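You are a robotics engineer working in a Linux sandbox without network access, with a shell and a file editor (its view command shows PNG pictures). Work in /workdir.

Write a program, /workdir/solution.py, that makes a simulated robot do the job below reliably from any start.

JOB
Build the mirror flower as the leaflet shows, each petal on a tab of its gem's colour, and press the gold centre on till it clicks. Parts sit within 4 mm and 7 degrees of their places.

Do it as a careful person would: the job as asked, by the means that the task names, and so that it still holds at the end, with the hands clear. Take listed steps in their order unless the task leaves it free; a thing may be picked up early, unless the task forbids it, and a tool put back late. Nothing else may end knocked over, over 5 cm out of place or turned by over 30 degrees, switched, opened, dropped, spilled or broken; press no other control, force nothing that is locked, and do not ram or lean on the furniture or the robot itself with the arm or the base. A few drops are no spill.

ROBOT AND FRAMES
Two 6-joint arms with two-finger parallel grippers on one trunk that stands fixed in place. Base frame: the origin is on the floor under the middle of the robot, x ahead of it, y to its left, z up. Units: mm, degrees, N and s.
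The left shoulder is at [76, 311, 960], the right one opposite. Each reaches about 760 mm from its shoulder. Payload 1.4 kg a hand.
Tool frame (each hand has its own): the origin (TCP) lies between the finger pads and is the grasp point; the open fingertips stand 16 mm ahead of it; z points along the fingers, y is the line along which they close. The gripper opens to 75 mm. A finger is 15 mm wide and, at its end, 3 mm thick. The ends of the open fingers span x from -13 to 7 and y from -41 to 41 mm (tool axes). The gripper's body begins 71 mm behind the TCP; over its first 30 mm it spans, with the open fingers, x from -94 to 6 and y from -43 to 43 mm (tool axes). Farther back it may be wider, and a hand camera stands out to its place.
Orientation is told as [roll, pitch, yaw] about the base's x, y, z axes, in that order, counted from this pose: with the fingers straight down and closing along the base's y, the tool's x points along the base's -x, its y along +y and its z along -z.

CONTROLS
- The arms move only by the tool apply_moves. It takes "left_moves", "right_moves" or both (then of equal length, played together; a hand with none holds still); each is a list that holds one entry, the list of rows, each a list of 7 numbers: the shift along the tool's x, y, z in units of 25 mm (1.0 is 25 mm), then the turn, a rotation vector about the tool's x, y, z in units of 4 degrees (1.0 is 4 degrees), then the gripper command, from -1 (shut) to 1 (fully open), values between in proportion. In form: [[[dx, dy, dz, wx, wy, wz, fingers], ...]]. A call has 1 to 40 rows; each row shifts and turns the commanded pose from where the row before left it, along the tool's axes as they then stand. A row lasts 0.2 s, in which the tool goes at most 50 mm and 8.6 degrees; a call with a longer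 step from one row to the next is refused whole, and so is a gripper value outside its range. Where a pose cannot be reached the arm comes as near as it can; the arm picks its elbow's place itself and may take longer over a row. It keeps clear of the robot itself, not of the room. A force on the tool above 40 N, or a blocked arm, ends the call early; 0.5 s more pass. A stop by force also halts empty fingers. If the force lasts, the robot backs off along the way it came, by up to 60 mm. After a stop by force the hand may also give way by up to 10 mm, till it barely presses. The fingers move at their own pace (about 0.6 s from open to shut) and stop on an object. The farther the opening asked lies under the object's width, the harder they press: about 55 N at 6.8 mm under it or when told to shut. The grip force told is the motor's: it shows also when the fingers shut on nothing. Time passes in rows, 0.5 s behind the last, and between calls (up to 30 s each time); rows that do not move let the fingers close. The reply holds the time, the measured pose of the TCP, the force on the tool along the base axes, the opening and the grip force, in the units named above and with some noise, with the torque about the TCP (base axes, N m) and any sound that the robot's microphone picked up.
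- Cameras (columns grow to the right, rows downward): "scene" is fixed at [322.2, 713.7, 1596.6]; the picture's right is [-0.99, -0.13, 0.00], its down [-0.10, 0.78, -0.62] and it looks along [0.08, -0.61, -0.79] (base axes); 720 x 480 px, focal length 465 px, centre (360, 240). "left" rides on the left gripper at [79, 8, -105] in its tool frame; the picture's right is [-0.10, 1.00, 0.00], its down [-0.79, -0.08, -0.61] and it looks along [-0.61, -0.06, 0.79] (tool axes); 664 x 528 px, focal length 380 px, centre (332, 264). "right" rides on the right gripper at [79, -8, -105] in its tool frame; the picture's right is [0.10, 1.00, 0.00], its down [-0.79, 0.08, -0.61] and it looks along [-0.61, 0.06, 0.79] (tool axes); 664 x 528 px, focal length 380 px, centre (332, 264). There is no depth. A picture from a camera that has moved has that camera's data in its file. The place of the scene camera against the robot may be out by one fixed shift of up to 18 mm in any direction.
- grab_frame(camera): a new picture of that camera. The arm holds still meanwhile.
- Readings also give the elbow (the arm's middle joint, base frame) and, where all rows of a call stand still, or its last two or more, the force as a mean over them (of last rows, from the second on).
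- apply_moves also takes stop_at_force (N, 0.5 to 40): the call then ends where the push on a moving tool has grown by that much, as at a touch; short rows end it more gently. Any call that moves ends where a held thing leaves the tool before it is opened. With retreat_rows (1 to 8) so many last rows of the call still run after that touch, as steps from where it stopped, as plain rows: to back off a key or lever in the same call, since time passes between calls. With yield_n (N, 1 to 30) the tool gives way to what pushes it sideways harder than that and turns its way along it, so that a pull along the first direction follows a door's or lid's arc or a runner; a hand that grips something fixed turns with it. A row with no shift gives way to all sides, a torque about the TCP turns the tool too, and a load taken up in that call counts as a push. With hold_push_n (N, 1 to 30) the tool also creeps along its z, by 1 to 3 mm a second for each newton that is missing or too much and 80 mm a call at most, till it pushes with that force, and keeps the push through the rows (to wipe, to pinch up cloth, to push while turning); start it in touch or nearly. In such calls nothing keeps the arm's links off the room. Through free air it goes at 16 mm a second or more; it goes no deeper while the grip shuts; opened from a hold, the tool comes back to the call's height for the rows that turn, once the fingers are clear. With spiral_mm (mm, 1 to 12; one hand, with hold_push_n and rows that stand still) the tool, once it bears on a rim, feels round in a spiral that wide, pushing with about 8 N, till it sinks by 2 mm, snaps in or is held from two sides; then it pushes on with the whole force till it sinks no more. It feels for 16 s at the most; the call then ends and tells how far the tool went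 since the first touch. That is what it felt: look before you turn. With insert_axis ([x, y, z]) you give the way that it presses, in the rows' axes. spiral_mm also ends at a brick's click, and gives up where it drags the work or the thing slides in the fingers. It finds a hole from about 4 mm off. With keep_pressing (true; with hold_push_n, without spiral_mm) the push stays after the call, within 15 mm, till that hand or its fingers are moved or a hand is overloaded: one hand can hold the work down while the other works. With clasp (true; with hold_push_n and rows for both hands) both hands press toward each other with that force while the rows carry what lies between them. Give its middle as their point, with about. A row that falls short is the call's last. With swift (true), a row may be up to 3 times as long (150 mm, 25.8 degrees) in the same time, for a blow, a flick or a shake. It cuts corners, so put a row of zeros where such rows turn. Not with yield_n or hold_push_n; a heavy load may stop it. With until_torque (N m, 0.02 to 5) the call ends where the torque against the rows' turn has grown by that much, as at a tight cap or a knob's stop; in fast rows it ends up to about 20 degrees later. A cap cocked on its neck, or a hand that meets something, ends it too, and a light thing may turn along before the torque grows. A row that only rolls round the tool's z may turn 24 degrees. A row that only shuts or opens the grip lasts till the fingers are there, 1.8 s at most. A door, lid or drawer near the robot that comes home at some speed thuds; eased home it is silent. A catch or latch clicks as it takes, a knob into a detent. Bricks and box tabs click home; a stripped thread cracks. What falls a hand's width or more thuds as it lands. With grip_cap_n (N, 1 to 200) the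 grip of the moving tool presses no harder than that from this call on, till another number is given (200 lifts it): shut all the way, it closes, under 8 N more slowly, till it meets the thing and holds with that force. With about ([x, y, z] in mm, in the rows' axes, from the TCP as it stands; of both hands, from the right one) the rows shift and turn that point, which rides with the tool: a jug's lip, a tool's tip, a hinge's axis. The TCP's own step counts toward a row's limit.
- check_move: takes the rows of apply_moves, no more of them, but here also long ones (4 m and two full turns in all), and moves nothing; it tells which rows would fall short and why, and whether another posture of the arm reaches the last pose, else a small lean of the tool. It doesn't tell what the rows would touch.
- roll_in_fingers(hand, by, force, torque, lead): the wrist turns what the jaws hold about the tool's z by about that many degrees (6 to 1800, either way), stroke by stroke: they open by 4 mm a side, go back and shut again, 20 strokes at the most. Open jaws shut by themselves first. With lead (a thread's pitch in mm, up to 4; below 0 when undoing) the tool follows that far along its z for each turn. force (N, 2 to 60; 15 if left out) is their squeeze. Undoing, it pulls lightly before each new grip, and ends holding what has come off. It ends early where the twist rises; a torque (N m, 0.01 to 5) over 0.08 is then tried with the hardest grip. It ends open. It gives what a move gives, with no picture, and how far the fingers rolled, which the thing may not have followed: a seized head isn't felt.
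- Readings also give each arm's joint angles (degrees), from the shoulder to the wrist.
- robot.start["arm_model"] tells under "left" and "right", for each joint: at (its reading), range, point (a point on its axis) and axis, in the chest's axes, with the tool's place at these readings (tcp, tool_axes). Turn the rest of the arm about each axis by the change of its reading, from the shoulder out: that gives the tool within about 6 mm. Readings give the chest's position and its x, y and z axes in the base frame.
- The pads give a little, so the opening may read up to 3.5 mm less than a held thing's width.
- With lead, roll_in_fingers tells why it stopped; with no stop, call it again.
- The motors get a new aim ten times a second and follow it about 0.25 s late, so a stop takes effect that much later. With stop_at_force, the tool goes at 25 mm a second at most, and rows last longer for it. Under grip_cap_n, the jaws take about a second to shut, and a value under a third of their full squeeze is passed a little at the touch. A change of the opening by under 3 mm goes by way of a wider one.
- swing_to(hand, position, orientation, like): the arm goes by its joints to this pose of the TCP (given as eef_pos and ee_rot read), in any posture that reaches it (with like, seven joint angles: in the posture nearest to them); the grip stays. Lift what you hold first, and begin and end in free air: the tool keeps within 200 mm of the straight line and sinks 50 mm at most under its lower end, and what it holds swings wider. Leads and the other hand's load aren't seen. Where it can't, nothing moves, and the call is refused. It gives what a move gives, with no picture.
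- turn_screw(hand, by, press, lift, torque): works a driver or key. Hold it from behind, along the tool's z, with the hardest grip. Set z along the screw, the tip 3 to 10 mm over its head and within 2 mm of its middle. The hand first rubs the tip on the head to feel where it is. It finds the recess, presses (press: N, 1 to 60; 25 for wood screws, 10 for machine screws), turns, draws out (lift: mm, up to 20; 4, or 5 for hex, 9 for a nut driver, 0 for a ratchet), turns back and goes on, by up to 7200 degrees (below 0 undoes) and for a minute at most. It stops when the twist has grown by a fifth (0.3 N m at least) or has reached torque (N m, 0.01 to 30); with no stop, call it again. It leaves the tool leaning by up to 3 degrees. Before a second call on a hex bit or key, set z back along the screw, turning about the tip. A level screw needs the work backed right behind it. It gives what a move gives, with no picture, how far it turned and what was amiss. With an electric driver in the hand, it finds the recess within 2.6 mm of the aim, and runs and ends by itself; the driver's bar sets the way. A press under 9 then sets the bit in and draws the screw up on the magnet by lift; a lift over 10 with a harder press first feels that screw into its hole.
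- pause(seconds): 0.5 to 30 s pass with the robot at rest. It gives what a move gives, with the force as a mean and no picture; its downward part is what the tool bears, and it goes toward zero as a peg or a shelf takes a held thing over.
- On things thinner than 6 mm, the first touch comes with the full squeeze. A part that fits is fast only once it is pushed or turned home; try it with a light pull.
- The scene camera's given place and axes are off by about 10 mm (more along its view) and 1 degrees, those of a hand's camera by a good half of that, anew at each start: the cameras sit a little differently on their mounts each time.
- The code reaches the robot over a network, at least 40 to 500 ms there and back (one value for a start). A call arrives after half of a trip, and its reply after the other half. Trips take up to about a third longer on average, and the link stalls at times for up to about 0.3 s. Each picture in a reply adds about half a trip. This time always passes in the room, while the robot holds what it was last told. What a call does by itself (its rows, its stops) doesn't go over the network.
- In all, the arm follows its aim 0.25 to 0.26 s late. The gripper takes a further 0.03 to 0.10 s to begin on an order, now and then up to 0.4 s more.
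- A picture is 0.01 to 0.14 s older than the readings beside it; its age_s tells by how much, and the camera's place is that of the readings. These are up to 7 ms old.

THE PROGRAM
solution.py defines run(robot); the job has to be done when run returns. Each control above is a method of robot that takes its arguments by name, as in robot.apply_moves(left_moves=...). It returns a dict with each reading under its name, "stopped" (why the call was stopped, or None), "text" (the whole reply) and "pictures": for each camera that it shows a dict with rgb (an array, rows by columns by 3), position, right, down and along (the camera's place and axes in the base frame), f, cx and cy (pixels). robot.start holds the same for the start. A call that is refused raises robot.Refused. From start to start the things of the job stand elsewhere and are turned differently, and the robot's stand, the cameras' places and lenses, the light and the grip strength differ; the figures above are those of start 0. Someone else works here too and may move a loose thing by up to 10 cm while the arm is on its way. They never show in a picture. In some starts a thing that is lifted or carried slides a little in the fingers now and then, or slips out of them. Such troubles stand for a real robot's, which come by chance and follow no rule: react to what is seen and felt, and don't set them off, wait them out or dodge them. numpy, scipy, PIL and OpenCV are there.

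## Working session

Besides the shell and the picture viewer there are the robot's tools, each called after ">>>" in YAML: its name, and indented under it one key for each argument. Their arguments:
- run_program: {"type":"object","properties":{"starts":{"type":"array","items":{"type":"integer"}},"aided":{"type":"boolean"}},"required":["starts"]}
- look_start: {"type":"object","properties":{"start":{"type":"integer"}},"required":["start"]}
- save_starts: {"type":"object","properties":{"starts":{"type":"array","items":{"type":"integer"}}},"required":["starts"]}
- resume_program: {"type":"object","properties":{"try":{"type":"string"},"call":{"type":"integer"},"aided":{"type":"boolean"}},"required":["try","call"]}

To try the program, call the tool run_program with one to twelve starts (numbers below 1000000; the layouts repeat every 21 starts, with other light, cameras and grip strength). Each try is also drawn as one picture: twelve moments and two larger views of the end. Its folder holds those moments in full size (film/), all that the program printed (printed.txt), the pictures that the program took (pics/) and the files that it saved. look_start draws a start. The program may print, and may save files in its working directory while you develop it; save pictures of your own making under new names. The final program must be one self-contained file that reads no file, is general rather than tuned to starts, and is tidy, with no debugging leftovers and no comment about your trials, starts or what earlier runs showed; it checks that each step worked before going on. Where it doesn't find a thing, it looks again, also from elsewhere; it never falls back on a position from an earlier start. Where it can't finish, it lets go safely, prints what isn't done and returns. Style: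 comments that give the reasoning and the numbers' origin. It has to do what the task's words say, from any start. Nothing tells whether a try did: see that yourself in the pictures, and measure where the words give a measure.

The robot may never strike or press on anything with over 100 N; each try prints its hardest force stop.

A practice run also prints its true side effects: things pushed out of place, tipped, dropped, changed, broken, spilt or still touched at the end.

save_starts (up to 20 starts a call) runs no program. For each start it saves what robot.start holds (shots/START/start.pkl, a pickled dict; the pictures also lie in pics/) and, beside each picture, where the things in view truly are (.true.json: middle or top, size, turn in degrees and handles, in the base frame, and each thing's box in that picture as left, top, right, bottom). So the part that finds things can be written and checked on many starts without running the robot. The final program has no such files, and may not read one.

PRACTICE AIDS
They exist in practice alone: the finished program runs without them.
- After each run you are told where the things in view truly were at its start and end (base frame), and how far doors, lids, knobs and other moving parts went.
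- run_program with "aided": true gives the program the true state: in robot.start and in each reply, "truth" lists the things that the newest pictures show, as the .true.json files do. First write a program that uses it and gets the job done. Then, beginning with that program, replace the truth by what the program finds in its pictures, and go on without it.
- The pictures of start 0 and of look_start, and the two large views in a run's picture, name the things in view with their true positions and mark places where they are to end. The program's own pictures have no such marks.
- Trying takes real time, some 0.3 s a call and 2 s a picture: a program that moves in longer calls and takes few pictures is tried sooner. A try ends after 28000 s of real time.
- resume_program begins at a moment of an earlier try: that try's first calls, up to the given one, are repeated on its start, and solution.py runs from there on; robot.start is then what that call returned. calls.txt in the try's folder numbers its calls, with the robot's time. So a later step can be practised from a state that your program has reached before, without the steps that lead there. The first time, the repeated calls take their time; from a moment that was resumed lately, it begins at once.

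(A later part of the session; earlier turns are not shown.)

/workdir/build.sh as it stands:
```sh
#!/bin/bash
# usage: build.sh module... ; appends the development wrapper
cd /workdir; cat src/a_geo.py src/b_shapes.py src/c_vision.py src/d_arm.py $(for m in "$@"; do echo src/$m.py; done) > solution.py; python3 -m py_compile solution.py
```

```bash
cd /workdir/src; ls -la; cat build.sh; wc -l *.py; cat a_geo.py b_shapes.py
```

```text
total 108
drwxr-xr-x  2 agent agent  4096 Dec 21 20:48 .
drwxr-xr-x 10 agent agent  4096 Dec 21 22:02 ..
-rw-r--r--  1 agent agent  4498 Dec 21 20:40 a_geo.py
-rw-r--r--  1 agent agent  4727 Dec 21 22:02 b_shapes.py
-rw-r--r--  1 agent agent 10106 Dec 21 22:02 c_vision.py
-rw-r--r--  1 agent agent 14993 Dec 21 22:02 d_arm.py
-rw-r--r--  1 agent agent  1209 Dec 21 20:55 dev.py
-rw-r--r--  1 agent agent  8399 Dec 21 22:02 e_bench.py
-rw-r--r--  1 agent agent  7234 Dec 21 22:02 f_plan.py
-rw-r--r--  1 agent agent 14145 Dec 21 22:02 g_job.py
-rw-r--r--  1 agent agent  9751 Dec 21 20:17 x1.py
-rw-r--r--  1 agent agent    17 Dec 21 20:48 x2.py
  137 a_geo.py
   87 b_shapes.py
  190 c_vision.py
  291 d_arm.py
   29 dev.py
  172 e_bench.py
  129 f_plan.py
  317 g_job.py
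  174 x1.py
    1 x2.py
 1527 total
import itertools
from collections import namedtuple

import cv2
import numpy as np
from scipy.optimize import linear_sum_assignment
from scipy.spatial.transform import Rotation

# ---------------------------------------------------------------------------------------------
# Poses are 4 x 4 matrices in mm; a twist is a turn vector in degrees and then a shift.
# ---------------------------------------------------------------------------------------------


def pose(turn=np.eye(3), at=(0, 0, 0)):
    T = np.eye(4)
    T[:3, :3], T[:3, 3] = turn, at
    return T


def shift(x=0, y=0, z=0):
    return pose(at=(x, y, z))


def inv(T):
    return pose(T[:3, :3].T, -T[:3, :3].T @ T[:3, 3])


def put(T, points):
    """Carry points by one pose, or one point by an array of poses."""
    return np.asarray(points, float) @ np.swapaxes(T[..., :3, :3], -1, -2) + T[..., :3, 3]


def about(axis, degrees):
    c, s = np.cos(np.radians(degrees)), np.sin(np.radians(degrees))
    i, j = (axis + 1) % 3, (axis + 2) % 3
    T = np.eye(4)
    T[i, i], T[i, j], T[j, i], T[j, j] = c, -s, s, c
    return T


def rx(degrees):
    return about(0, degrees)


def ry(degrees):
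    return about(1, degrees)


def rz(degrees):
    return about(2, degrees)


def twist(v):
    return pose(Rotation.from_rotvec(v[:3], degrees=True).as_matrix(), v[3:6])


def untwist(T):
    return np.r_[Rotation.from_matrix(T[:3, :3]).as_rotvec(degrees=True), T[:3, 3]]


def wrap(degrees):
    return (degrees + 180) % 360 - 180


def bearing(v):
    return np.degrees(np.arctan2(v[1], v[0]))


def slope(T):
    """Angle between a part's z and the vertical."""
    return np.degrees(np.arccos(np.clip(T[2, 2], -1, 1)))


def gap(A, B):
    """Level distance between the origins of two poses."""
    return np.hypot(*(A[:2, 3] - B[:2, 3]))


def slopes_of(f, x, step=1e-3):
    """Jacobian of f at x."""
    y = f(x)
    return np.array([(f(x + step * e) - y) / step for e in np.eye(len(x))]).T


# ---------------------------------------------------------------------------------------------
# The arm's six joints. Lengths and ranges are those of robot.start["arm_model"]; `side` is +1
# for the left arm and -1 for the right.
# ---------------------------------------------------------------------------------------------

DOWN = np.diag([-1., 1, -1, 1])
UPPER_ARM, FOREARM, FOREARM_OFFSET, WRIST = 264, 245, 60, 74
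TCP_IN_WRIST = np.array([44, 0, 166.3])
# The ranges less some 5 degrees for the lead over friction. The elbow is straight at 14.
LOWEST = np.array([-140, -80, 22, -84, 8, -113])
HIGHEST = np.array([140, 110, 165, 84, 172, 113])


def shoulder(side):
    return np.array([60., 300 * side, 960])


def hand(heading, lean):
    """The fingers point down, leaning out by `lean` toward `heading`; the camera is behind them."""
    return rz(heading) @ ry(-lean) @ DOWN


def heading_of(T):
    return bearing(T[:3, 1]) - 90


def forward(side, q):
    return (shift(*shoulder(side)) @ rz(-side * q[0]) @ shift(x=20) @ ry(q[1])
            @ shift(z=UPPER_ARM) @ ry(q[2]) @ shift(-FOREARM_OFFSET, 0, FOREARM) @ ry(q[3])
            @ shift(z=WRIST) @ rx(-side * (q[4] - 90)) @ rz(-side * q[5]) @ shift(*TCP_IN_WRIST))


def backward(side, T):
    """Joint angles with the elbow up, for one pose or an array of them. A pose out of reach
    gives angles at their limits."""
    x, y, z, at = (np.moveaxis(T[..., :3, n], -1, 0) for n in range(4))
    wrist = ((at - TCP_IN_WRIST[0] * x - TCP_IN_WRIST[2] * z).T - shoulder(side)).T
    swing = np.arctan2(wrist[1], wrist[0])
    c, s = np.cos(swing), np.sin(swing)
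    pitch = np.arctan2(z[0] * c + z[1] * s, z[2]) % (2 * np.pi)
    r = np.hypot(wrist[0], wrist[1]) - WRIST * np.sin(pitch) - 20
    h = wrist[2] - WRIST * np.cos(pitch)
    fore, kink = np.hypot(FOREARM, FOREARM_OFFSET), np.arctan2(FOREARM_OFFSET, FOREARM)
    cosine = (r * r + h * h - UPPER_ARM ** 2 - fore ** 2) / (2 * UPPER_ARM * fore)
    bend = np.maximum(np.arccos(np.clip(cosine, -1, 1)), np.radians(LOWEST[2]) - kink)
    upper = np.arctan2(r, h) - np.arctan2(fore * np.sin(bend), UPPER_ARM + fore * np.cos(bend))
    ahead = np.array([c * np.cos(pitch), s * np.cos(pitch), -np.sin(pitch)])
    angles = [-side * swing, upper, bend + kink, pitch - upper - bend - kink,
              np.pi / 2 + side * np.arcsin(np.clip(z[1] * c - z[0] * s, -1, 1)),
              side * np.arctan2((y * ahead).sum(0), (x * ahead).sum(0))]
    return np.degrees(np.stack(angles, -1)).clip(LOWEST, HIGHEST)


# ---------------------------------------------------------------------------------------------
# The kit and the fingers, as measured from camera pictures. A shape is a convex "solid", a flat
# "face" or a "hole" in a face; its colour tells it from its surroundings.
# ---------------------------------------------------------------------------------------------

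Shape = namedtuple("Shape", "kind colour points")

# The three kinds of part go by their colour, and are listed in the leaflet's order.
NAME = {"red": "large petal", "blue": "small petal", "gold": "gold centre"}
KIND_OF = ["red", "blue"] * 5 + ["gold"]   # seat k is the tab at 36 k degrees; the last is the peg
PLATE = 6                                  # a petal's thickness
SLOT = 45                                  # radius of the tabs, and so x of a petal's slot
# Heights above the disc: the top of the tab or peg, and the underside of the seated part.
POST = {"red": 11, "blue": 18, "gold": 24.1}
SEAT = {"red": 0, "blue": 7, "gold": 15}
# In a part's own frame: its hole, and the knob by which it is held (a petal's gem).
HOLE = {"red": (SLOT, 0, 0), "blue": (SLOT, 0, 0), "gold": (0, 0, 0)}
KNOB = {"red": (85.8, 0, 14), "blue": (71.8, 0, 14), "gold": (0, 0, 7)}
KNOB_WIDTH = {"red": 20, "blue": 20, "gold": 54}
MAT, TABLE = -10, -18                      # their tops against the disc's
MAT_REACH = np.array([[-177, -420], [153, 420]])   # the mat's corners, from the disc's middle
DISC_RADIUS = 130
HALF_OUTLINE = {
    "red": [(14.2, 0), (19.9, 5.4), (27.5, 12.3), (35.2, 18.4), (43.4, 23.4), (51.6, 27.5),
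            (59.9, 30.9), (68, 33.6), (76.1, 35.5), (82, 36.4), (87, 36.7), (92, 36.3),
            (96.7, 35.1), (100.9, 32.7), (103.9, 29), (106.1, 25), (106.6, 20.5), (106.5, 16.6),
            (110, 14.2), (113.2, 11.3), (115.3, 7.7), (116.4, 4), (116.8, 0)],
    "blue": [(14.2, 0), (20, 4.4), (27.7, 10.1), (35.6, 15), (43.7, 18.8), (51.9, 21.7),
             (58, 23.3), (64, 24.4), (69, 24.8), (73.4, 24.5), (77.9, 23.6), (82, 22),
             (86.2, 19.7), (89.8, 16.5), (92.7, 12.7), (94.7, 8.6), (95.7, 4.2), (96.1, 0)]}


def rings(profile, corners=24, x=0):
    """Points of a turned body with the given (radius, height) steps."""
    a = np.arange(corners) * 2 * np.pi / corners
    return np.vstack([np.c_[x + r * np.cos(a), r * np.sin(a), np.full(corners, z)]
                      for r, z in profile])


def oblong(length, width, z):
    return np.array([[SLOT + a * length / 2, b * width / 2, z]
                     for a, b in ((-1, -1), (1, -1), (1, 1), (-1, 1))])


def outline(colour, z):
    half = np.array(HALF_OUTLINE[colour])
    whole = np.vstack([half, half[-2:0:-1] * [1, -1]])
    return np.c_[whole, np.full(len(whole), z)]


def tab(k, foot=0):
    """Its hipped roof steers a slot that is up to 2 mm off."""
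    top = POST[KIND_OF[k]]
    body = np.vstack([oblong(18, 5, foot), oblong(18, 5, top - 3.55), oblong(14.6, 1.6, top)])
    return Shape("solid", KIND_OF[k], put(rz(36 * k), body))


def petal(colour):
    """x runs from the flower's middle through the slot to the gem; z = 0 is the underside."""
    gem = rings([(10.33, 6), (10.33, 16.4), (5.9, 20)], 12, KNOB[colour][0])
    return [Shape("solid", colour, gem), Shape("face", "grey", outline(colour, PLATE)),
            Shape("hole", "grey", oblong(18.65, 5.7, PLATE))]


def finger(side, opening):
    """One finger's outline as its hand's camera sees it, in the tool's frame."""
    edge = np.array([(6, 24.5, -60), (6.9, 23.2, -50.5), (6.9, 7.4, -13), (6.9, 2.5, 14.4),
                     (6, 0, 14.4), (-3.9, 0, 13.8), (-17, 0, 1.2), (-45, 0.7, -38.4),
                     (-60, 0.7, -60)])
    return Shape("face", "black", (edge + [0, opening / 2, 0]) * [1, side, 1])


DISC = [tab(k) for k in range(10)] + [
    Shape("solid", "wood", rings([(8, 0), (8, 14.6)])),                    # the peg
    Shape("solid", "wood", rings([(3.8, 15), (3.8, 22.9), (2.6, 24.1)])),  # and its pin
    Shape("face", "white", rings([(DISC_RADIUS, 0)], 128))]
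PART = {"red": petal("red"), "blue": petal("blue"),
        "gold": [Shape("solid", "gold", rings([(27, 0), (27, 11.5), (24.6, 14)], 48)),
                 Shape("hole", "gold", rings([(20, 14.7)], 48))]}          # its mirror
# What a part hides behind it.
BULK = {kind: [PART[kind][0]] + [Shape("solid", None, np.vstack([outline(kind, z)
                                                                  for z in (0, PLATE)]))
                                 for _ in range(kind != "gold")] for kind in NAME}
SEATS = [rz(36 * k) @ shift(z=SEAT[kind]) for k, kind in enumerate(KIND_OF)]
PALM = Shape("solid", "black", np.array(list(itertools.product((-60, 8), (-70, 70), (-75, -55)))))

cat: build.sh: No such file or directory
```

```bash
cd /workdir/src; cat c_vision.py
```

```text
# ---------------------------------------------------------------------------------------------
# Vision: known shapes are laid over a picture and drawn to the edges in it.
# ---------------------------------------------------------------------------------------------

LINEAR = ((np.arange(256) / 255) ** 2.2).astype(np.float32)
MAT_COLOUR = np.array([.39, 1, .66])   # in linear light in which the marble is white
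# The least step across an edge, as a share of the brightness there, that isn't grain or shading.
LEAST_STEP = {"red": .08, "blue": .06, "gold": .3, "wood": .05, "grey": .25, "white": .15,
              "black": .3}

Fit = namedtuple("Fit", "pose cov hits seen")


def white_balance(rgb):
    """Gains that give the green mat its known colour, or None if it isn't in view."""
    image = cv2.blur(LINEAR[rgb], (3, 3))
    r, g, b = image.transpose(2, 0, 1)
    mat = (g * g > 2.6 * r * b) & (g > 1.15 * r) & (g > .8 * b) & (g > .03)
    if mat.sum() < 3000:
        return None
    return np.float32(MAT_COLOUR / np.median(image[mat] / g[mat][:, None], 0))


def sample(image, uv):
    flat = np.float32(uv).reshape(len(uv), -1, 2)
    values = cv2.remap(image, flat, None, cv2.INTER_LINEAR, borderMode=cv2.BORDER_REPLICATE)
    return values.reshape(uv.shape[:-1])


class Picture:
    """All poses given to a picture are in its camera's frame."""

    def __init__(self, shot, gains):
        self.rgb = shot["rgb"]
        self.focal = shot["f"]
        self.middle = np.array([shot["cx"], shot["cy"]]) - .5
        self.size = np.array(self.rgb.shape[1::-1])
        image = LINEAR[self.rgb]
        # Clipped highlights are white already: the gains would tint them.
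        clipped = np.clip((image.max(2, keepdims=True) - .8) * 5, 0, 1)
        image = image * (gains + (1 - gains) * clipped)
        r, g, b = image.transpose(2, 0, 1)
        low, self.light = np.minimum(np.minimum(r, g), b), np.maximum(np.maximum(r, g), b)
        self.maps = {"red": r - (g + b) / 2, "blue": b - (r + g) / 2, "gold": r - 4 * b,
                     "wood": r - b, "grey": 2 * low - self.light, "white": low,
                     "black": -self.light}
        # The petals are both grey and speckled; mat and table aren't grey, and marble is smooth.
        level = np.log(self.light + .02)
        speckle = cv2.blur(abs(level - cv2.blur(level, (5, 5))), (5, 5))
        grey = cv2.blur((self.maps["grey"] / (self.light + .02)).clip(-.1, .4), (3, 3))
        self.glitter = np.minimum(2 * grey + .2, speckle / .08)
        r, g, b = cv2.GaussianBlur(image, (0, 0), .7).transpose(2, 0, 1)
        self.patches = {"red": np.maximum(g, b) < .38 * r - .004, "blue": r + g < b - .008,
                        "gold": (b < .2 * r - .002) & (g > .38 * r)}
        self.hidden = np.zeros(r.shape, bool)

    def project(self, P):
        return P[..., :2] / np.maximum(P[..., 2:], 1) * self.focal + self.middle

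    def shows(self, P, border=4):
        uv = self.project(P)
        inside = (P[..., 2] > 20) & (uv > border).all(-1) & (uv < self.size - 1 - border).all(-1)
        u, v = np.moveaxis(np.int32(np.where(inside[..., None], uv, 0).round()), -1, 0)
        return inside & ~self.hidden[v, u]

    def on_level(self, camera, uv, z):
        """Where the rays through these pixels meet the height z, for a camera at that pose."""
        rays = np.c_[(uv - self.middle) / self.focal, np.ones(len(uv))] @ camera[:3, :3].T
        return camera[:3, 3] + rays * (z - camera[2, 3]) / np.minimum(rays[:, 2:], -1e-3)

    def rim(self, T, shape):
        if shape.kind != "solid":
            return shape.points
        uv = np.float32(self.project(put(T, shape.points)))
        return shape.points[cv2.convexHull(uv, returnPoints=False)[:, 0]]

    def mask(self, T, shape, grow=2):
        uv = np.int32(self.project(put(T, self.rim(T, shape))).clip(-2e4, 2e4).round())
        painted = np.zeros(self.hidden.shape, np.uint8)
        cv2.fillPoly(painted, [uv], 1)
        cv2.polylines(painted, [uv], True, 1, 2 * grow + 1)
        return painted > 0

    def hide(self, T, shapes):
        for shape in shapes:
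            self.hidden |= self.mask(T, shape, 4)

    def blobs(self, colour):
        """Middles and widths of the patches of a colour."""
        stats = cv2.connectedComponentsWithStats(np.uint8(self.patches[colour] & ~self.hidden))[2]
        stats = stats[1:][stats[1:, 4] >= 12]
        return stats[:, :2] + (stats[:, 2:4] - 1) / 2, stats[:, 2:4].max(1)

    def tinted(self, T, shape):
        """The share of a shape's place that has its colour; 0 if it is mostly out of view."""
        if self.shows(put(T, shape.points)).mean() < .6:
            return 0
        return self.patches[shape.colour][self.mask(T, shape, 0) & ~self.hidden].mean()

    def marks(self, T, shape):
        """Points 3 pixels apart on a shape's rim, clear of corners, and the rim's normals."""
        X = self.rim(T, shape)
        P = put(T, X)
        run = np.roll(self.project(P), -1, 0) - self.project(P)
        length = np.maximum(np.linalg.norm(run, axis=1), 1e-9)
        way = run / length[:, None]
        ahead = (P[:, 2] > 20) & (np.roll(P[:, 2], -1) > 20) & (length < 1500)
        ends = np.r_[0, np.cumsum(length * ahead)]
        along = np.arange(1.5, ends[-1], 3)
        a = np.searchsorted(ends, along) - 1
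        b, along = (a + 1) % len(X), along - ends[a]
        corner = (way * np.roll(way, 1, 0)).sum(1) < .85
        points = X[a] + (X[b] - X[a]) * (along / length[a])[:, None]
        keep = ~(corner[a] & (along < 1.5)) & ~(corner[b] & (length[a] - along < 1.5))
        keep &= self.shows(put(T, points))
        out = np.sign(np.cross(P, np.roll(P, -1, 0)).sum(0) @ P.mean(0))
        out *= -1 if shape.kind == "hole" else 1
        return points[keep], way[a[keep]][:, ::-1] * [out, -out]

    def steps(self, colour, uv, normals, reach):
        """How far along each normal the colour ends, and how clearly."""
        d = np.arange(-reach - 3, reach + 3.01, .5)
        sideways = np.arange(-1, 2)[:, None] * (normals[:, ::-1] * [1, -1])[:, None, None]
        grid = uv[:, None, None] + d[:, None, None] * normals[:, None, None] + sideways
        x = np.arange(-5, 6) * .5
        kernel = -x * np.exp(-x * x / 2)
        windows = np.lib.stride_tricks.sliding_window_view
        step = windows(sample(self.maps[colour], grid).mean(2), 11, 1) @ kernel / kernel[:5].sum()
        share = step / (windows(sample(self.light, grid[:, :, 1]), 11, 1).mean(2) + .02)
        before, here, after, d = step[:, :-2], step[:, 1:-1], step[:, 2:], d[6:-6]
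        clarity = np.minimum(share[:, 1:-1], 1) * (here >= before) * (here >= after)
        best = np.arange(len(uv)), np.argmax(clarity * np.exp(-.5 * (d / reach) ** 2), 1)
        bend = np.minimum(before - 2 * here + after, -1e-9)[best]
        return d[best[1]] + np.clip((before - after)[best] / bend / 4, -.5, .5), clarity[best]

    def edges(self, T, shapes, reach, covers):
        """Rim points with the edges found for them. A solid or a cover hides what is lower."""
        blinds = [(s, self.mask(T, s), s.points[:, 2].max() - .3)
                  for s in [*shapes, *covers] if s.kind == "solid"]
        found = []
        for n, shape in enumerate(shapes):
            X, normals = self.marks(T, shape)
            uv = self.project(put(T, X))
            u, v = np.int32(uv.round()).T
            free = np.ones(len(X), bool)
            for other, mask, top in blinds:
                if other is not shape:
                    free &= ~mask[v, u] | (X[:, 2] > top)
            if free.any():
                X, normals, uv = X[free], normals[free], uv[free]
                d, clarity = self.steps(shape.colour, uv, normals, reach)
                found.append((X, normals, uv + normals * d[:, None],
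                              clarity > LEAST_STEP[shape.colour], np.full(len(X), n)))
        return [np.concatenate(column) for column in zip(*found)]

    def fit(self, shapes, guess, sigma, reaches, pivot=(0, 0, 0), covers=()):
        """The pose near `guess` (spread `sigma`, about `pivot`) that lays the shapes on their
        edges, sought within each of `reaches` pixels in turn. Tells for each shape how many of
        its rim points were in view and how many of them lie on an edge."""
        C, T = shift(*pivot), guess
        # Blur moves the edges of faces and of solids by a fraction of a pixel each: fit that too.
        prior, bloom = np.diag(1 / np.r_[sigma, .25, .25] ** 2), np.zeros(2)
        solid = np.array([s.kind == "solid" for s in shapes])
        for reach in reaches:
            found = self.edges(T, shapes, reach, covers)
            if not found:
                return Fit(guess, np.diag(np.square(sigma)), *np.zeros((2, len(shapes))))
            X, normals, uv, clear, which = found
            kinds = np.c_[solid[which], ~solid[which]] * 1.
            for scale in np.maximum(reach / np.array([2, 2, 4, 4, 4]), .5):
                P = put(T, X)
                miss = ((uv - self.project(P)) * normals).sum(1) - kinds @ bloom
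                pull = np.c_[normals, -(normals * P[:, :2]).sum(1) / P[:, 2]]
                pull = pull * self.focal / P[:, 2:] @ T[:3, :3]
                J = np.c_[np.radians(np.cross(X - pivot, pull)), pull, kinds]
                # Neighbouring points share their errors, so each counts as thrice as uncertain.
                weight = clear / (1 + (miss / scale) ** 2) ** 2 / (3 * scale) ** 2
                cov = np.linalg.inv(J.T @ (J * weight[:, None]) + prior)
                off = np.r_[untwist(inv(guess @ C) @ T @ C), bloom]
                step = cov @ (J.T @ (weight * miss) - prior @ off)
                T, bloom = T @ C @ twist(step) @ inv(C), bloom + step[6:]
        hits = np.bincount(which, clear & (abs(miss) < 1), len(shapes))
        return Fit(T, cov[:6, :6], hits, np.bincount(which, minlength=len(shapes)))


def share(fit, which=slice(None)):
    """The share of the rim points in view that lie on an edge."""
    return np.sum(fit.hits[which]) / max(np.sum(fit.seen[which]), 10)
```

```bash
cd /workdir/src; cat d_arm.py
```

```text
# ---------------------------------------------------------------------------------------------
# The arms. Their joints are soft springs with friction, so they are steered joint by joint.
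# The figures are degrees from the shoulder to the wrist, measured from readings and pictures.
# ---------------------------------------------------------------------------------------------

FRICTION = np.array([.42, 1.75, .85, 1.15, 1.05, .72])   # a moving joint trails by this much
DROOP = np.array([0, .3, .1, 0, 0, 0])                   # reading less command without friction
PLAY = np.array([.45, .06, .02, .05, .13, .07])          # the link trails this share further
SCATTER = np.array([.1, .2, .3, .2, .1, .1])             # of where a joint comes to rest
MID_POSTURE = np.array([30, 45, 75, 40, 90, 0])
# How far these may be out: each joint's zero, its gain (a radian), the shoulder's place, and the
# fingers' pose on the wrist.
ARM_ERRORS = np.r_[[1.5] * 5, 2.5, [.6] * 6, 3, 3, 1, [.3] * 3, [.8] * 3]
SHOULDER_DIP = np.eye(6)[1]
FULL_OPENING = 75


class Trouble(Exception):
    """A step didn't work out."""


class Arm:
    def __init__(self, robot, name, errors):
        self.robot, self.name, self.side = robot, name, 1 if name == "left" else -1
        self.errors = errors             # kept up to date by the calibration
        self.aperture = FULL_OPENING     # the opening asked for
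        self.gains = np.ones(3, np.float32)
        self.sticking = {way: 1.25 * FRICTION for way in (1, -1)}   # see nudge
        self.snapped = False             # whether a catch was heard to take
        self.read(robot.start)
        self.command = self.q.copy()
        shot = robot.start["pictures"][name]
        axes = Rotation.from_matrix(np.c_[shot["right"], shot["down"], shot["along"]])
        self.mount = inv(forward(self.side, self.q)) @ pose(axes.as_matrix(), shot["position"])

    def read(self, reply):
        """The pose is told more finely than the joint angles, so these are worked out from it."""
        roll, pitch, yaw = reply[self.name + "_ee_rot"]
        T = shift(*reply[self.name + "_eef_pos"]) @ rz(yaw) @ ry(pitch) @ rx(roll) @ DOWN
        self.q = np.delete(reply[self.name + "_joint angles"], 2)
        finer = backward(self.side, T)
        if abs(finer - self.q).max() < .5:
            self.q = finer
        self.opening = reply[self.name + "_width"]
        self.snapped |= any(line.startswith("heard") and ("snap" in line or "click" in line)
                            for line in reply.get("text", "").splitlines())
        self.reply = reply

    def misreading(self, q, errors):
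        return errors[:6] + errors[6:12] * np.radians(q - MID_POSTURE)

    def links(self, errors=None):
        """The angles at which the links truly stand."""
        errors = self.errors if errors is None else errors
        lag = np.clip(self.q - self.command, -1.3 * FRICTION, 1.3 * FRICTION)
        return self.q + self.misreading(self.q, errors) + PLAY * lag

    def tool(self, links=None, errors=None):
        """The true pose of the fingers."""
        errors = self.errors if errors is None else errors
        links = self.links(errors) if links is None else links
        return shift(*errors[12:15]) @ forward(self.side, links) @ twist(errors[15:])

    def camera(self, errors=None):
        return self.tool(errors=errors) @ self.mount

    def solve(self, T):
        return backward(self.side, shift(*-self.errors[12:15]) @ T @ inv(twist(self.errors[15:])))

    def room(self, T):
        """Degrees left to the nearest joint limit at this pose; 0 if it is out of reach. The
        last degrees of stretching the elbow gain little reach, so they count for a third."""
        links = self.solve(T)
        return np.minimum((links - LOWEST) / [1, 1, 3, 1, 1, 1], HIGHEST - links).min(-1)

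    def centred(self, links):
        """The command that would give these link angles if there were no friction."""
        return links - self.misreading(links, self.errors) - DROOP

    def swing(self, T):
        """Go to a pose as the readings have it. Rows are steps from the last command, so this is
        also the way to know the command again after the robot has changed it by itself."""
        yaw, pitch, roll = Rotation.from_matrix((T @ DOWN)[:3, :3]).as_euler("ZYX", degrees=True)
        self.command = backward(self.side, T)
        self.read(self.robot.swing_to(hand=self.name, position=T[:3, 3].tolist(),
                                      orientation=[roll, pitch, yaw],
                                      like=np.insert(self.command, 2, 0).tolist()))

    def play(self, commands, **options):
        """One row for each set of joint commands, or more where a step is too long for a row."""
        rows, last = [], self.command
        for command in commands:
            step = untwist(inv(forward(self.side, last)) @ forward(self.side, command))
            parts = int(max(np.linalg.norm(step[:3]) / 8, np.linalg.norm(step[3:]) / 45)) + 1
            rows += list(np.linspace(last, command, parts + 1)[1:])
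            last = command
        for first in range(0, len(rows), 40):
            batch = [self.command, *rows[first:first + 40]]
            poses = [forward(self.side, q) for q in batch]
            steps = [untwist(inv(A) @ B) for A, B in zip(poses, poses[1:])]
            grip = 2 * self.aperture / FULL_OPENING - 1
            moves = [[np.r_[s[3:] / 25, s[:3] / 4, grip].tolist() for s in steps]]
            self.read(self.robot.apply_moves(**{self.name + "_moves": moves}, **options))
            self.command = batch[-1]
            if self.reply["stopped"] or "out of reach" in self.reply["text"]:
                why = self.reply["stopped"] or "out of reach"
                raise Trouble(f"the {self.name} arm stopped: {why}")

    def follow(self, path, rest=3):
        """Take the links along a path, each command leading its joint by the friction."""
        last, most = self.links(), FRICTION * (1 + PLAY)
        lead, commands = np.clip(self.command - self.centred(last), -most, most), []
        for links in path:
            lead = np.clip(lead + 6 * (links - last), -most, most)
            commands.append(self.centred(links) + lead)
            last = links
        self.play(commands + commands[-1:] * rest)

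    def polar(self, T):
        v, heading = T[:3, 3] - shoulder(self.side), heading_of(T)
        return np.r_[bearing(v), np.hypot(*v[:2]), v[2], wrap(heading - bearing(v)),
                     untwist(inv(hand(heading, 0)) @ T)[:3]]

    def move(self, *goals, pace=40, rest=3):
        """Go through these poses, easing in and out, at up to `pace` mm a row. The way is an arc
        about the shoulder, on which the hand keeps its height and what it holds stays level."""
        path, start = [], self.tool()
        for goal in goals:
            a, b = self.polar(start), self.polar(goal)
            turn = max(abs(self.solve(goal) - self.solve(start)).max(),
                       np.linalg.norm(untwist(inv(start) @ goal)[:3]))
            rows = int(1.6 * max(np.linalg.norm((goal - start)[:3, 3]), 5 * turn) / pace) + 2
            for t in (1 - np.cos(np.linspace(0, np.pi, rows + 1)[1:])) / 2:
                swing, r, z, twisted, *lean = a + t * (b - a)
                path.append(self.solve(shift(*shoulder(self.side)) @ rz(swing) @ shift(r, 0, z)
                                       @ hand(twisted, 0) @ twist(np.r_[lean, 0, 0, 0])))
            start = goal
        self.follow(path, rest)

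    def miss(self, goal, point, links=None):
        """The turn and the shift at a point of the tool that are left to the goal (base axes)."""
        T = self.tool(links)
        return np.r_[untwist(goal @ inv(T))[:3], put(goal, point) - put(T, point)]

    def nudge(self, goal, point, weights):
        """One small correction toward a weighted miss below 1; False if none is needed or none
        would help.

        A joint that is eased out of its friction jumps by half a degree. A pulse of two rows
        moves it more finely: by about what the pulse has over a threshold, which differs from
        joint to joint and is learnt from each pulse. Each joint that moves adds its scatter, so
        the set with the least expected miss is taken."""
        links = self.links()
        miss = weights @ self.miss(goal, point)
        if abs(miss).max() < 1:
            return False
        J = -weights @ slopes_of(lambda a: self.miss(goal, point, a), links)
        options = []
        for used in itertools.product((0, 1), repeat=6):
            A = J * used
            change = np.linalg.solve(A.T @ A + .3 * np.eye(6), A.T @ miss)
            noise = np.square(A * np.hypot(SCATTER, .25 * change)).sum()
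            options.append((np.square(miss - A @ change).sum() + noise, change))
        change = min(options, key=lambda option: option[0])[1]
        if not change.any():
            return False
        if abs(change / FRICTION).max() > 1.3:
            self.follow([links + change * t for t in (.3, .6, .85, 1)])
            return True
        held, way = self.q - DROOP, np.sign(change)
        threshold = np.where(way > 0, self.sticking[1], -self.sticking[-1])
        pulse = np.where(way, held + threshold + 1.1 * change, self.command)
        stay = np.where(way, held + change + .5 * FRICTION * way, self.command)
        self.play([pulse, pulse, stay, stay])
        short = change - (self.links() - links)
        note("pulse", change=change, short=short)
        for sign in 1, -1:
            self.sticking[sign] = np.clip(self.sticking[sign] + .7 * sign * short * (way == sign),
                                          .6 * FRICTION, 2 * FRICTION)
        return True

    def settle(self, goal, point, weights, tries):
        for _ in range(tries):
            if not self.nudge(goal, point, weights):
                break

    def dip(self, point):
        """How a point of the tool moves for each degree that the shoulder alone lowers it."""
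        return put(self.tool(self.links() + SHOULDER_DIP), point) - put(self.tool(), point)

    def sink(self, entry, point, depth):
        """Lower a point of the tool past its height at `entry`, and on by `depth`.

        The first 4 mm past it are the shoulder's alone: friction holds the other joints, so they
        add no scatter. The rest is straight down, while the wrist circles a little beyond its
        friction, which lets a hole slide down its post, or find it if it has come down beside."""
        turn = SHOULDER_DIP * (self.miss(entry, point)[5] - 4) / self.dip(point)[2]
        start = np.where(SHOULDER_DIP, self.q - DROOP + FRICTION, self.command)
        commands = [start + turn * t for t in (0, .35, .7, 1, 1, 1)]
        down = self.solve(shift(z=4 - depth) @ entry) - self.solve(entry)
        lead = FRICTION * [0, 1, np.sign(down[2]), 0, 0, 0]
        for n, size in enumerate([1, 1.2, 1.4, 1.6, 1.8, 2, 2, 2, 2, 2, 2, 1.5, 1, 0, 0]):
            circle = size * FRICTION * [0, 0, 0, -np.cos(n), np.sin(n), 0]
            commands.append(self.centred(self.links() + turn + down * min((n + 1) / 4, 1))
                            + lead + circle)
        self.play(commands)

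    def rise(self, height):
        """Go straight up from wherever a stop or a push has left the arm, and know it again."""
        self.command = self.q.copy()
        start = forward(self.side, self.q)
        try:
            self.play([backward(self.side, shift(z=z) @ start) for z in np.linspace(0, height, 7)])
        except Trouble:
            pass   # the swing below starts from wherever this has ended
        self.swing(forward(self.side, self.q.clip(LOWEST, HIGHEST)))
        self.play([self.command] * 2)

    def grip(self, aperture, rows=3):
        self.aperture = aperture
        self.play([self.command] * rows)

    def look(self, masked=True):
        shot = self.robot.grab_frame(camera=self.name)["pictures"][self.name]
        picture = Picture(shot, self.gains)
        if masked:
            picture.hide(inv(self.mount), [finger(1, self.opening), finger(-1, self.opening), PALM])
        return picture

    def find_fingers(self):
        """Each camera sits up to 13 mm off its stated place; its view of the fingers tells where
        it is. Also takes the camera's white balance. False if the fingers don't show clearly."""
        picture = self.look(masked=False)
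        gains = white_balance(picture.rgb)
        picture.hidden[385:] = True   # below this the palm is behind the fingers
        fingers, lens = [finger(side, self.opening) for side in (1, -1)], self.mount[:3, 3]
        rough = [picture.fit(fingers, inv(shift(0, y, z) @ self.mount), [.1] * 3 + [8] * 3,
                             (30, 15, 8, 4), lens) for y in (-7, 0, 7) for z in (-8, 8)]
        place = inv(max(rough, key=lambda fit: fit.hits.sum()).pose)[:3, 3]
        fit = picture.fit(fingers, inv(pose(self.mount[:3, :3], place)), [.4] * 3 + [3] * 3,
                          (3, 2, 2), place)
        if gains is None or share(fit) < .7:
            return False
        self.gains, self.mount = gains, inv(fit.pose)
        return True


class Calibration:
    """A Kalman filter over the disc's pose and both arms' errors, fed by pictures of the disc."""

    def __init__(self):
        # The disc lies level somewhere ahead, at about the height of a work table.
        self.state = np.r_[500, 0, 758, 0, np.zeros(2 * len(ARM_ERRORS))]
        self.cov = np.diag(np.r_[200, 200, 15, 90, ARM_ERRORS, ARM_ERRORS] ** 2)

    @staticmethod
    def span(name):
        return np.arange(len(ARM_ERRORS)) + 4 + len(ARM_ERRORS) * (name == "right")

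    def errors(self, name):
        span = self.span(name)
        return self.state[span[0]:span[-1] + 1]

    def disc(self, state=None):
        state = self.state if state is None else state
        return shift(*state[:3]) @ rz(state[3])

    def learn(self, arm, fit):
        """Take in where a picture shows the disc, unless that is at odds with all seen so far."""
        used = np.r_[0:4, self.span(arm.name)]
        state = self.state.copy()

        def miss(x):
            return untwist(inv(fit.pose) @ inv(arm.camera(x[4:])) @ self.disc(x))

        for _ in range(3):
            H = np.zeros((6, len(state)))
            H[:, used] = slopes_of(miss, state[used])
            joints = H[:, used[4:10]] * .06   # what the model leaves unexplained at each joint
            noise = fit.cov + joints @ joints.T + np.diag([.08] * 3 + [.25] * 3) ** 2
            weight = np.linalg.inv(H @ self.cov @ H.T + noise)
            surprise = H @ (state - self.state) - miss(state[used])
            gain = self.cov @ H.T @ weight
            state = self.state + gain @ surprise
        self.surprise = surprise @ weight @ surprise
        if self.surprise > 80:
            return False
        self.state[:], self.cov = state, self.cov - gain @ H @ self.cov
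        return True
```

```bash
cd /workdir/src; cat e_bench.py f_plan.py
```

```text
# ---------------------------------------------------------------------------------------------
# What lies where.
# ---------------------------------------------------------------------------------------------

Part = namedtuple("Part", "kind pose")


def knob(part):
    return put(part.pose, KNOB[part.kind])


def apart(A, B, point):
    """The turn, and the shift at a point of a part, that take it from one pose to the other."""
    return untwist(inv(A @ shift(*point)) @ B @ shift(*point))


def spot_disc(picture, camera, known):
    """Fit the disc where the red and blue patches form its ring of tabs; None if they don't.
    The ring looks the same every 72 degrees: the turn nearest to the known one is taken."""
    spots = [picture.on_level(camera, picture.blobs(colour)[0], known[2, 3] + POST[colour] / 2)
             for colour in ("red", "blue")]
    if min(map(len, spots)) < 2:
        return None
    tabs = np.array([shape.points.mean(0) for shape in DISC[:10]])

    def matches(T):
        at = put(T, tabs)[:, None, :2]
        return sum(np.exp(-np.square(at[c::2] - spots[c][:, :2]).sum(2).min(1) / 50).sum()
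                   for c in (0, 1))

    T = max((shift(*red[:2], known[2, 3]) @ rz(angle) @ shift(x=-SLOT)
             for red in spots[0] for angle in range(0, 360, 6)), key=matches)
    if matches(T) < 3.5:
        return None
    T = T @ rz(72 * round(wrap(bearing(known[:, 0]) - bearing(T[:, 0])) / 72))
    fit = picture.fit(DISC, inv(camera) @ T, [3, 3, 3, 15, 15, 15], (16, 10, 6, 3, 2, 2))
    return fit if share(fit) > .55 else None


def turned_to_match(picture, camera, kind, at):
    """The level pose with the knob at this point in which a petal's outline best parts its
    glitter from the plainer things around it."""
    poses = [shift(*at) @ rz(angle) @ shift(*-np.array(KNOB[kind])) for angle in range(0, 360, 6)]
    if kind == "gold":
        return poses[0]
    rim = outline(kind, PLATE)
    bands = [rim.mean(0) + (rim - rim.mean(0)) * scale for scale in (.8, 1.25)]
    P = np.array([[put(inv(camera) @ T, band) for band in bands] for T in poses])
    glitter = ((sample(picture.glitter, picture.project(P)) - .5) * picture.shows(P)).sum(2)
    return poses[np.argmax(glitter[:, 0] - glitter[:, 1])]


def is_found(fit, least=.45):
    """False sightings get a share of about 0.15. True ones get 0.55 and more on the mat, but on
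    the flower only those edges of a petal show that have its dark side below them."""
    return share(fit) > least and fit.hits.sum() > 35


def best_fit(fits, enough):
    """The fit with the most hits; they are made one by one, till one has that share."""
    best = None
    for fit in fits:
        best = fit if best is None or fit.hits.sum() > best.hits.sum() else best
        if share(best) > enough:
            break
    return best


class Bench:
    """The loose parts and the filled seats. The mat lies square to the robot, about the disc."""

    def __init__(self, calibration):
        self.disc = calibration.disc
        self.loose, self.filled = [], set()
        self.fastened = False   # a picture can't tell whether the centre has snapped on

    def parts(self, kind):
        return [part for part in self.loose if part.kind == kind]

    def forget(self, *parts):
        self.loose = [other for other in self.loose if all(other is not part for part in parts)]

    def seated(self):
        return [Part(KIND_OF[k], self.disc() @ SEATS[k]) for k in self.filled]

    def free_seats(self, kind):
        return [k for k, other in enumerate(KIND_OF) if other == kind and k not in self.filled]

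    def find_disc(self, picture, camera, also=()):
        """Fit the disc where it is known to be; parts on it hide the feet of the tabs."""
        covers = [shape._replace(points=put(SEATS[k], shape.points))
                  for k in self.filled.union(also) for shape in BULK[KIND_OF[k]]]
        fit = best_fit((picture.fit(DISC, inv(camera) @ self.disc(), [.5, .5, .5, 3, 3, 3], reaches,
                                    covers=covers)
                        for reaches in ((8, 4, 2, 2), (20, 12, 8, 4, 2, 2))), .65)
        note("find_disc", fit=tuple(fit), change=untwist(inv(self.disc()) @ camera @ fit.pose))
        return fit

    def tinted_seats(self, picture, camera, least):
        """The seats that show the colour of their part's knob."""
        return {k for k, kind in enumerate(KIND_OF)
                if picture.tinted(inv(camera) @ self.disc() @ SEATS[k], PART[kind][0]) > least}

    def observe_seats(self, picture, camera):
        """A seat is filled once its part is seen within 3 mm and 5 degrees of it, a petal with
        the tab standing out of its slot. Disc and part are measured in the same picture."""
        likely = self.tinted_seats(picture, camera, .2) - self.filled
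        if not likely:
            return
        disc = self.find_disc(picture, camera, likely)
        for k in likely if is_found(disc) else ():
            kind, seat = KIND_OF[k], disc.pose @ SEATS[k]
            fit = picture.fit(PART[kind], seat, [2] * 6, (8, 5, 3, 2, 2), HOLE[kind])
            off = apart(seat, fit.pose, HOLE[kind])
            fast = (self.fastened if kind == "gold" else
                    picture.tinted(disc.pose, tab(k, SEAT[kind] + PLATE + 1)) > .5)
            note("seated", k=k, fit=tuple(fit), off=off, knob=share(fit, 0), tab=kind == "gold" or picture.tinted(disc.pose, tab(k, SEAT[kind] + PLATE + 1)))
            if (fast and is_found(fit, .3) and share(fit, 0) > .3
                    and np.linalg.norm(off[:3]) < 5 and np.linalg.norm(off[3:]) < 3):
                self.filled.add(k)

    def observe(self, picture, camera):
        """Bring all this up to date with a picture; returns the loose parts that it shows."""
        self.observe_seats(picture, camera)
        shown = []
        for kind in NAME:
            known = self.parts(kind)
            gone = [part for part in known
                    if picture.shows(put(inv(camera) @ part.pose, PART[kind][0].points)).all()]
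            for uv, width in zip(*picture.blobs(kind)):
                old, new = self.explain(picture, camera, kind, uv, width)
                gone = [part for part in gone if part is not old]
                shown += [new] if new else []
            self.forget(*gone)
        for part in shown + self.seated():
            self.forget(*[other for other in self.parts(part.kind)
                          if np.linalg.norm(knob(other) - knob(part)) < 30])
        self.loose += shown
        return shown

    def explain(self, picture, camera, kind, uv, width):
        """For a patch of colour: the known loose part that it may belong to, and the loose part
        whose fit explains it. Either may be None."""
        disc = self.disc()

        def knob_over(level):
            return picture.on_level(camera, uv[None], level + KNOB[kind][2])[0]

        def off_ray(point):
            return np.linalg.norm(np.cross(point - camera[:3, 3], ray / np.linalg.norm(ray)))

        at = knob_over(disc[2, 3] + MAT)
        ray = at - camera[:3, 3]
        old = next((part for part in self.parts(kind) if off_ray(knob(part)) < 20), None)
        size = width * (ray @ camera[:3, 2]) / picture.focal / KNOB_WIDTH[kind]
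        # The leaflet behind the mat has gems printed on it.
        if (not .6 < size < 1.8 or at[0] > disc[0, 3] + 260
                or any(off_ray(knob(part)) < 13 for part in self.seated() if part.kind == kind)
                or any(off_ray(put(disc, tab.points.mean(0))) < 9
                       for tab in DISC if tab.colour == kind)):
            return old, None
        # A part that has fallen on the flower may lie at any height up to the tabs' tops.
        levels = (MAT, TABLE) if gap(shift(*at), disc) > 160 else (MAT, 3, 10, 18)
        guesses = itertools.chain(
            [shift(*knob_over(knob(old)[2] - KNOB[kind][2]) - knob(old)) @ old.pose] if old else [],
            (turned_to_match(picture, camera, kind, knob_over(disc[2, 3] + z)) for z in levels))
        fit = best_fit((picture.fit(PART[kind], inv(camera) @ guess, [5, 5, 6, 5, 5, 4],
                                    (12, 8, 5, 3, 2, 2), KNOB[kind]) for guess in guesses), .8)
        note("blob", kind=kind, at=at, size=size, fit=tuple(fit))
        return old, Part(kind, camera @ fit.pose) if is_found(fit) else None


# ---------------------------------------------------------------------------------------------
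# Which hand takes which part where. A wrist turns by only 113 degrees each way, and a far place
# needs leaning fingers, so some parts are first set down on the mat and gripped anew.
# ---------------------------------------------------------------------------------------------

OPENING = {"red": 40, "blue": 40, "gold": 72}
# The fingertips' height on a held part: just clear of a petal's plate, and for the centre high
# enough to clear the blue tabs.
TIP_HEIGHT = {"red": PLATE + 1, "blue": PLATE + 1, "gold": 5}
PAD = np.array([1.5, 0, 10])                  # the point between the pads that meets the knob
TIPS = np.array([(6.9, 0, 14.4), (-3.9, 0, 13.8)])
TURNS = range(-165, 180, 30)                  # the pads lie on two of the gem's twelve flats
LEANS = (0, 10, 20, 30, 35, 40, 45, 50)
# The corners of the gripper's body and of the wrist's motor, in the tool's frame.
KNUCKLES = [(-94, -43, -71), (-94, 43, -71), (-130, -30, -166), (-130, 30, -166), (95, 0, -105)]

# `goal` is in the disc's frame, and `seat` is None for a spot on the mat.
Carry = namedtuple("Carry", "arm part grasp goal seat")


def grasp(kind, turn, lean):
    """The tool's pose in the frame of the part that it holds."""
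    T = hand(turn, lean)
    lowest = put(T, TIPS - PAD)[:, 2].min()
    return shift(KNOB[kind][0], 0, TIP_HEIGHT[kind] - lowest) @ T @ shift(*-PAD)


def footprint(kind):
    """Points on a part's rim."""
    return rings([(27, 0)], 12) if kind == "gold" else outline(kind, 0)[::3]


class Planner:
    def __init__(self, arms, bench):
        self.arms, self.bench = arms, bench
        self.failed = []   # tool poses at which a step went wrong

    def obstacles(self):
        """Upright cylinders: the middle of the top and the radius."""
        disc = self.bench.disc()
        posts = [(put(disc, (0, 0, 0)), DISC_RADIUS + 18),   # with the cleats that hold it
                 (put(disc, (0, 0, POST["gold"])), 8)]
        posts += [(put(disc @ rz(36 * k), (SLOT, 0, POST[KIND_OF[k]])), 9) for k in range(10)]
        for kind, T in self.bench.loose + self.bench.seated():
            posts.append((put(T, KNOB[kind]) + (0, 0, 6), KNOB_WIDTH[kind] / 2))
        return posts

    def strain(self, arm, kind, tools, least=3):
        """The cost of each of these tool poses: more near a joint's limit, endless where the arm
        has less room than `least` or the hand would touch something."""
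        middle, room = self.bench.disc()[:3, 3], arm.room(tools)
        cost = np.where(room >= least, 3 / np.clip(room, 1, 15) - .2, np.inf)
        tools = tools[room >= least]
        # The camera is a cube of 24 mm behind its lens, and comes low when the fingers lean.
        camera = put(tools, put(arm.mount, (0, 0, -10))) - (0, 0, 17)
        probes = [(camera, 20)] + [(put(tools, (1.5, side * (OPENING[kind] / 2 + 2), 12)), 6)
                                   for side in (1, -1)]
        clear = camera[:, 2] > middle[2] + MAT + PLATE
        for (top, radius), (at, size) in itertools.product(self.obstacles(), probes):
            clear &= (np.hypot(*(at - top)[:, :2].T) > radius + size) | (at[:, 2] > top[2])
        # The leaflet stands behind the middle of the mat and leans back by 20 degrees.
        for knuckle in KNUCKLES:
            x, y, z = (put(tools, knuckle) - middle).T
            clear &= (x < MAT_REACH[1, 0] + .36 * (z - TABLE)) | (abs(y - 55) > 300)
        cost[room >= least] += np.where(clear, 0, np.inf) + sum(
            (np.linalg.norm((tools - T)[:, :3] * [100, 100, 0, 1], axis=(1, 2)) < 35) * .6
            for T in self.failed)
        return cost

    def spots(self, kind):
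        """Poses in which such a part would lie on the mat, 20 mm or more from everything else."""
        disc, rim = self.bench.disc(), footprint(kind)
        turned = [rz(a) @ shift(x=-KNOB[kind][0]) for a in range(0, 360, 30)]
        places = [shift(*disc[:3, 3] + (x, y, MAT))
                  for x in range(-140, 100, 35) for y in range(-360, 361, 40)]
        poses = (np.array(places)[:, None] @ np.array(turned)).reshape(-1, 4, 4)
        rims = np.stack([put(poses, point)[:, :2] for point in rim], 1)
        local = rims - disc[:2, 3]
        free = ((local > MAT_REACH[0] + 8) & (local < MAT_REACH[1] - 8)).all((1, 2))
        free &= np.linalg.norm(local, axis=2).min(1) > DISC_RADIUS + 18 + 15
        for other in self.bench.loose:
            taken = put(other.pose, footprint(other.kind))[:, :2]
            free[free] = np.linalg.norm(rims[free, :, None] - taken, axis=3).min((1, 2)) > 22
        return poses[free]

    def next_carry(self, kind):
        """The first step of the cheapest way to fill the free seats of a kind, or None."""
        parts, seats = self.bench.parts(kind), self.bench.free_seats(kind)
        disc, spots = self.bench.disc(), self.spots(kind)
        # The centre is round, so it may end at any turn.
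        ends = np.array([[disc @ SEATS[k] @ rz(a) for a in range(0, 360 if kind == "gold" else 1, 30)]
                         for k in seats])
        grips, costs, at_part, at_spot, at_end = [], [], [], [], []
        for arm in self.arms:
            G = np.array([grasp(kind, turn, lean) for turn in TURNS for lean in LEANS])
            grips += [(arm, T) for T in G]
            # The camera sees best with upright fingers and the slot before them.
            costs += [1 + (lean / 40) ** 4 + (kind != "gold") * (turn / 150) ** 4
                      for turn in TURNS for lean in LEANS]
            at_part.append(self.strain(arm, kind, np.array([p.pose for p in parts]) @ G[:, None]))
            at_spot.append(self.strain(arm, kind, spots @ G[:, None], least=10))
            at_end.append(self.strain(arm, kind, ends @ G[:, None, None]))
        at_part, at_spot, at_end = map(np.concatenate, (at_part, at_spot, at_end))
        costs = np.array(costs)[:, None]
        # For each grip and seat, the cost from holding the part to having it there, by way of
        # up to two spots. A lean matters more at the seat than on the mat.
        direct = at_end.min(2) + 2 * costs - 1
        onward = direct
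        for _ in range(2):
            lying = (at_spot[:, :, None] + onward[:, None]).min(0)
            staged = (at_spot + costs)[:, :, None] + lying
            onward = np.minimum(direct, staged.min(1, initial=np.inf))
        ways = at_part[:, :, None] + onward[:, None]
        totals = ways.min(0)
        pairs = [(p, s) for p, s in zip(*linear_sum_assignment(np.minimum(totals, 1e3)))
                 if np.isfinite(totals[p, s])]
        if not pairs:
            return None
        # The seat that needs the most lean goes first, while no gem is in the camera's way.
        p, s = max(pairs, key=lambda pair: (direct[:, pair[1]].min() > 3) * direct[:, pair[1]].min()
                   * 100 - totals[pair])
        g = ways[:, p, s].argmin()
        if direct[g, s] <= onward[g, s]:
            goal, seat = ends[s, at_end[g, s].argmin()], seats[s]
        else:
            goal, seat = spots[staged[g, :, s].argmin()], None
        return Carry(grips[g][0], parts[p], grips[g][1], inv(disc) @ goal, seat)
```

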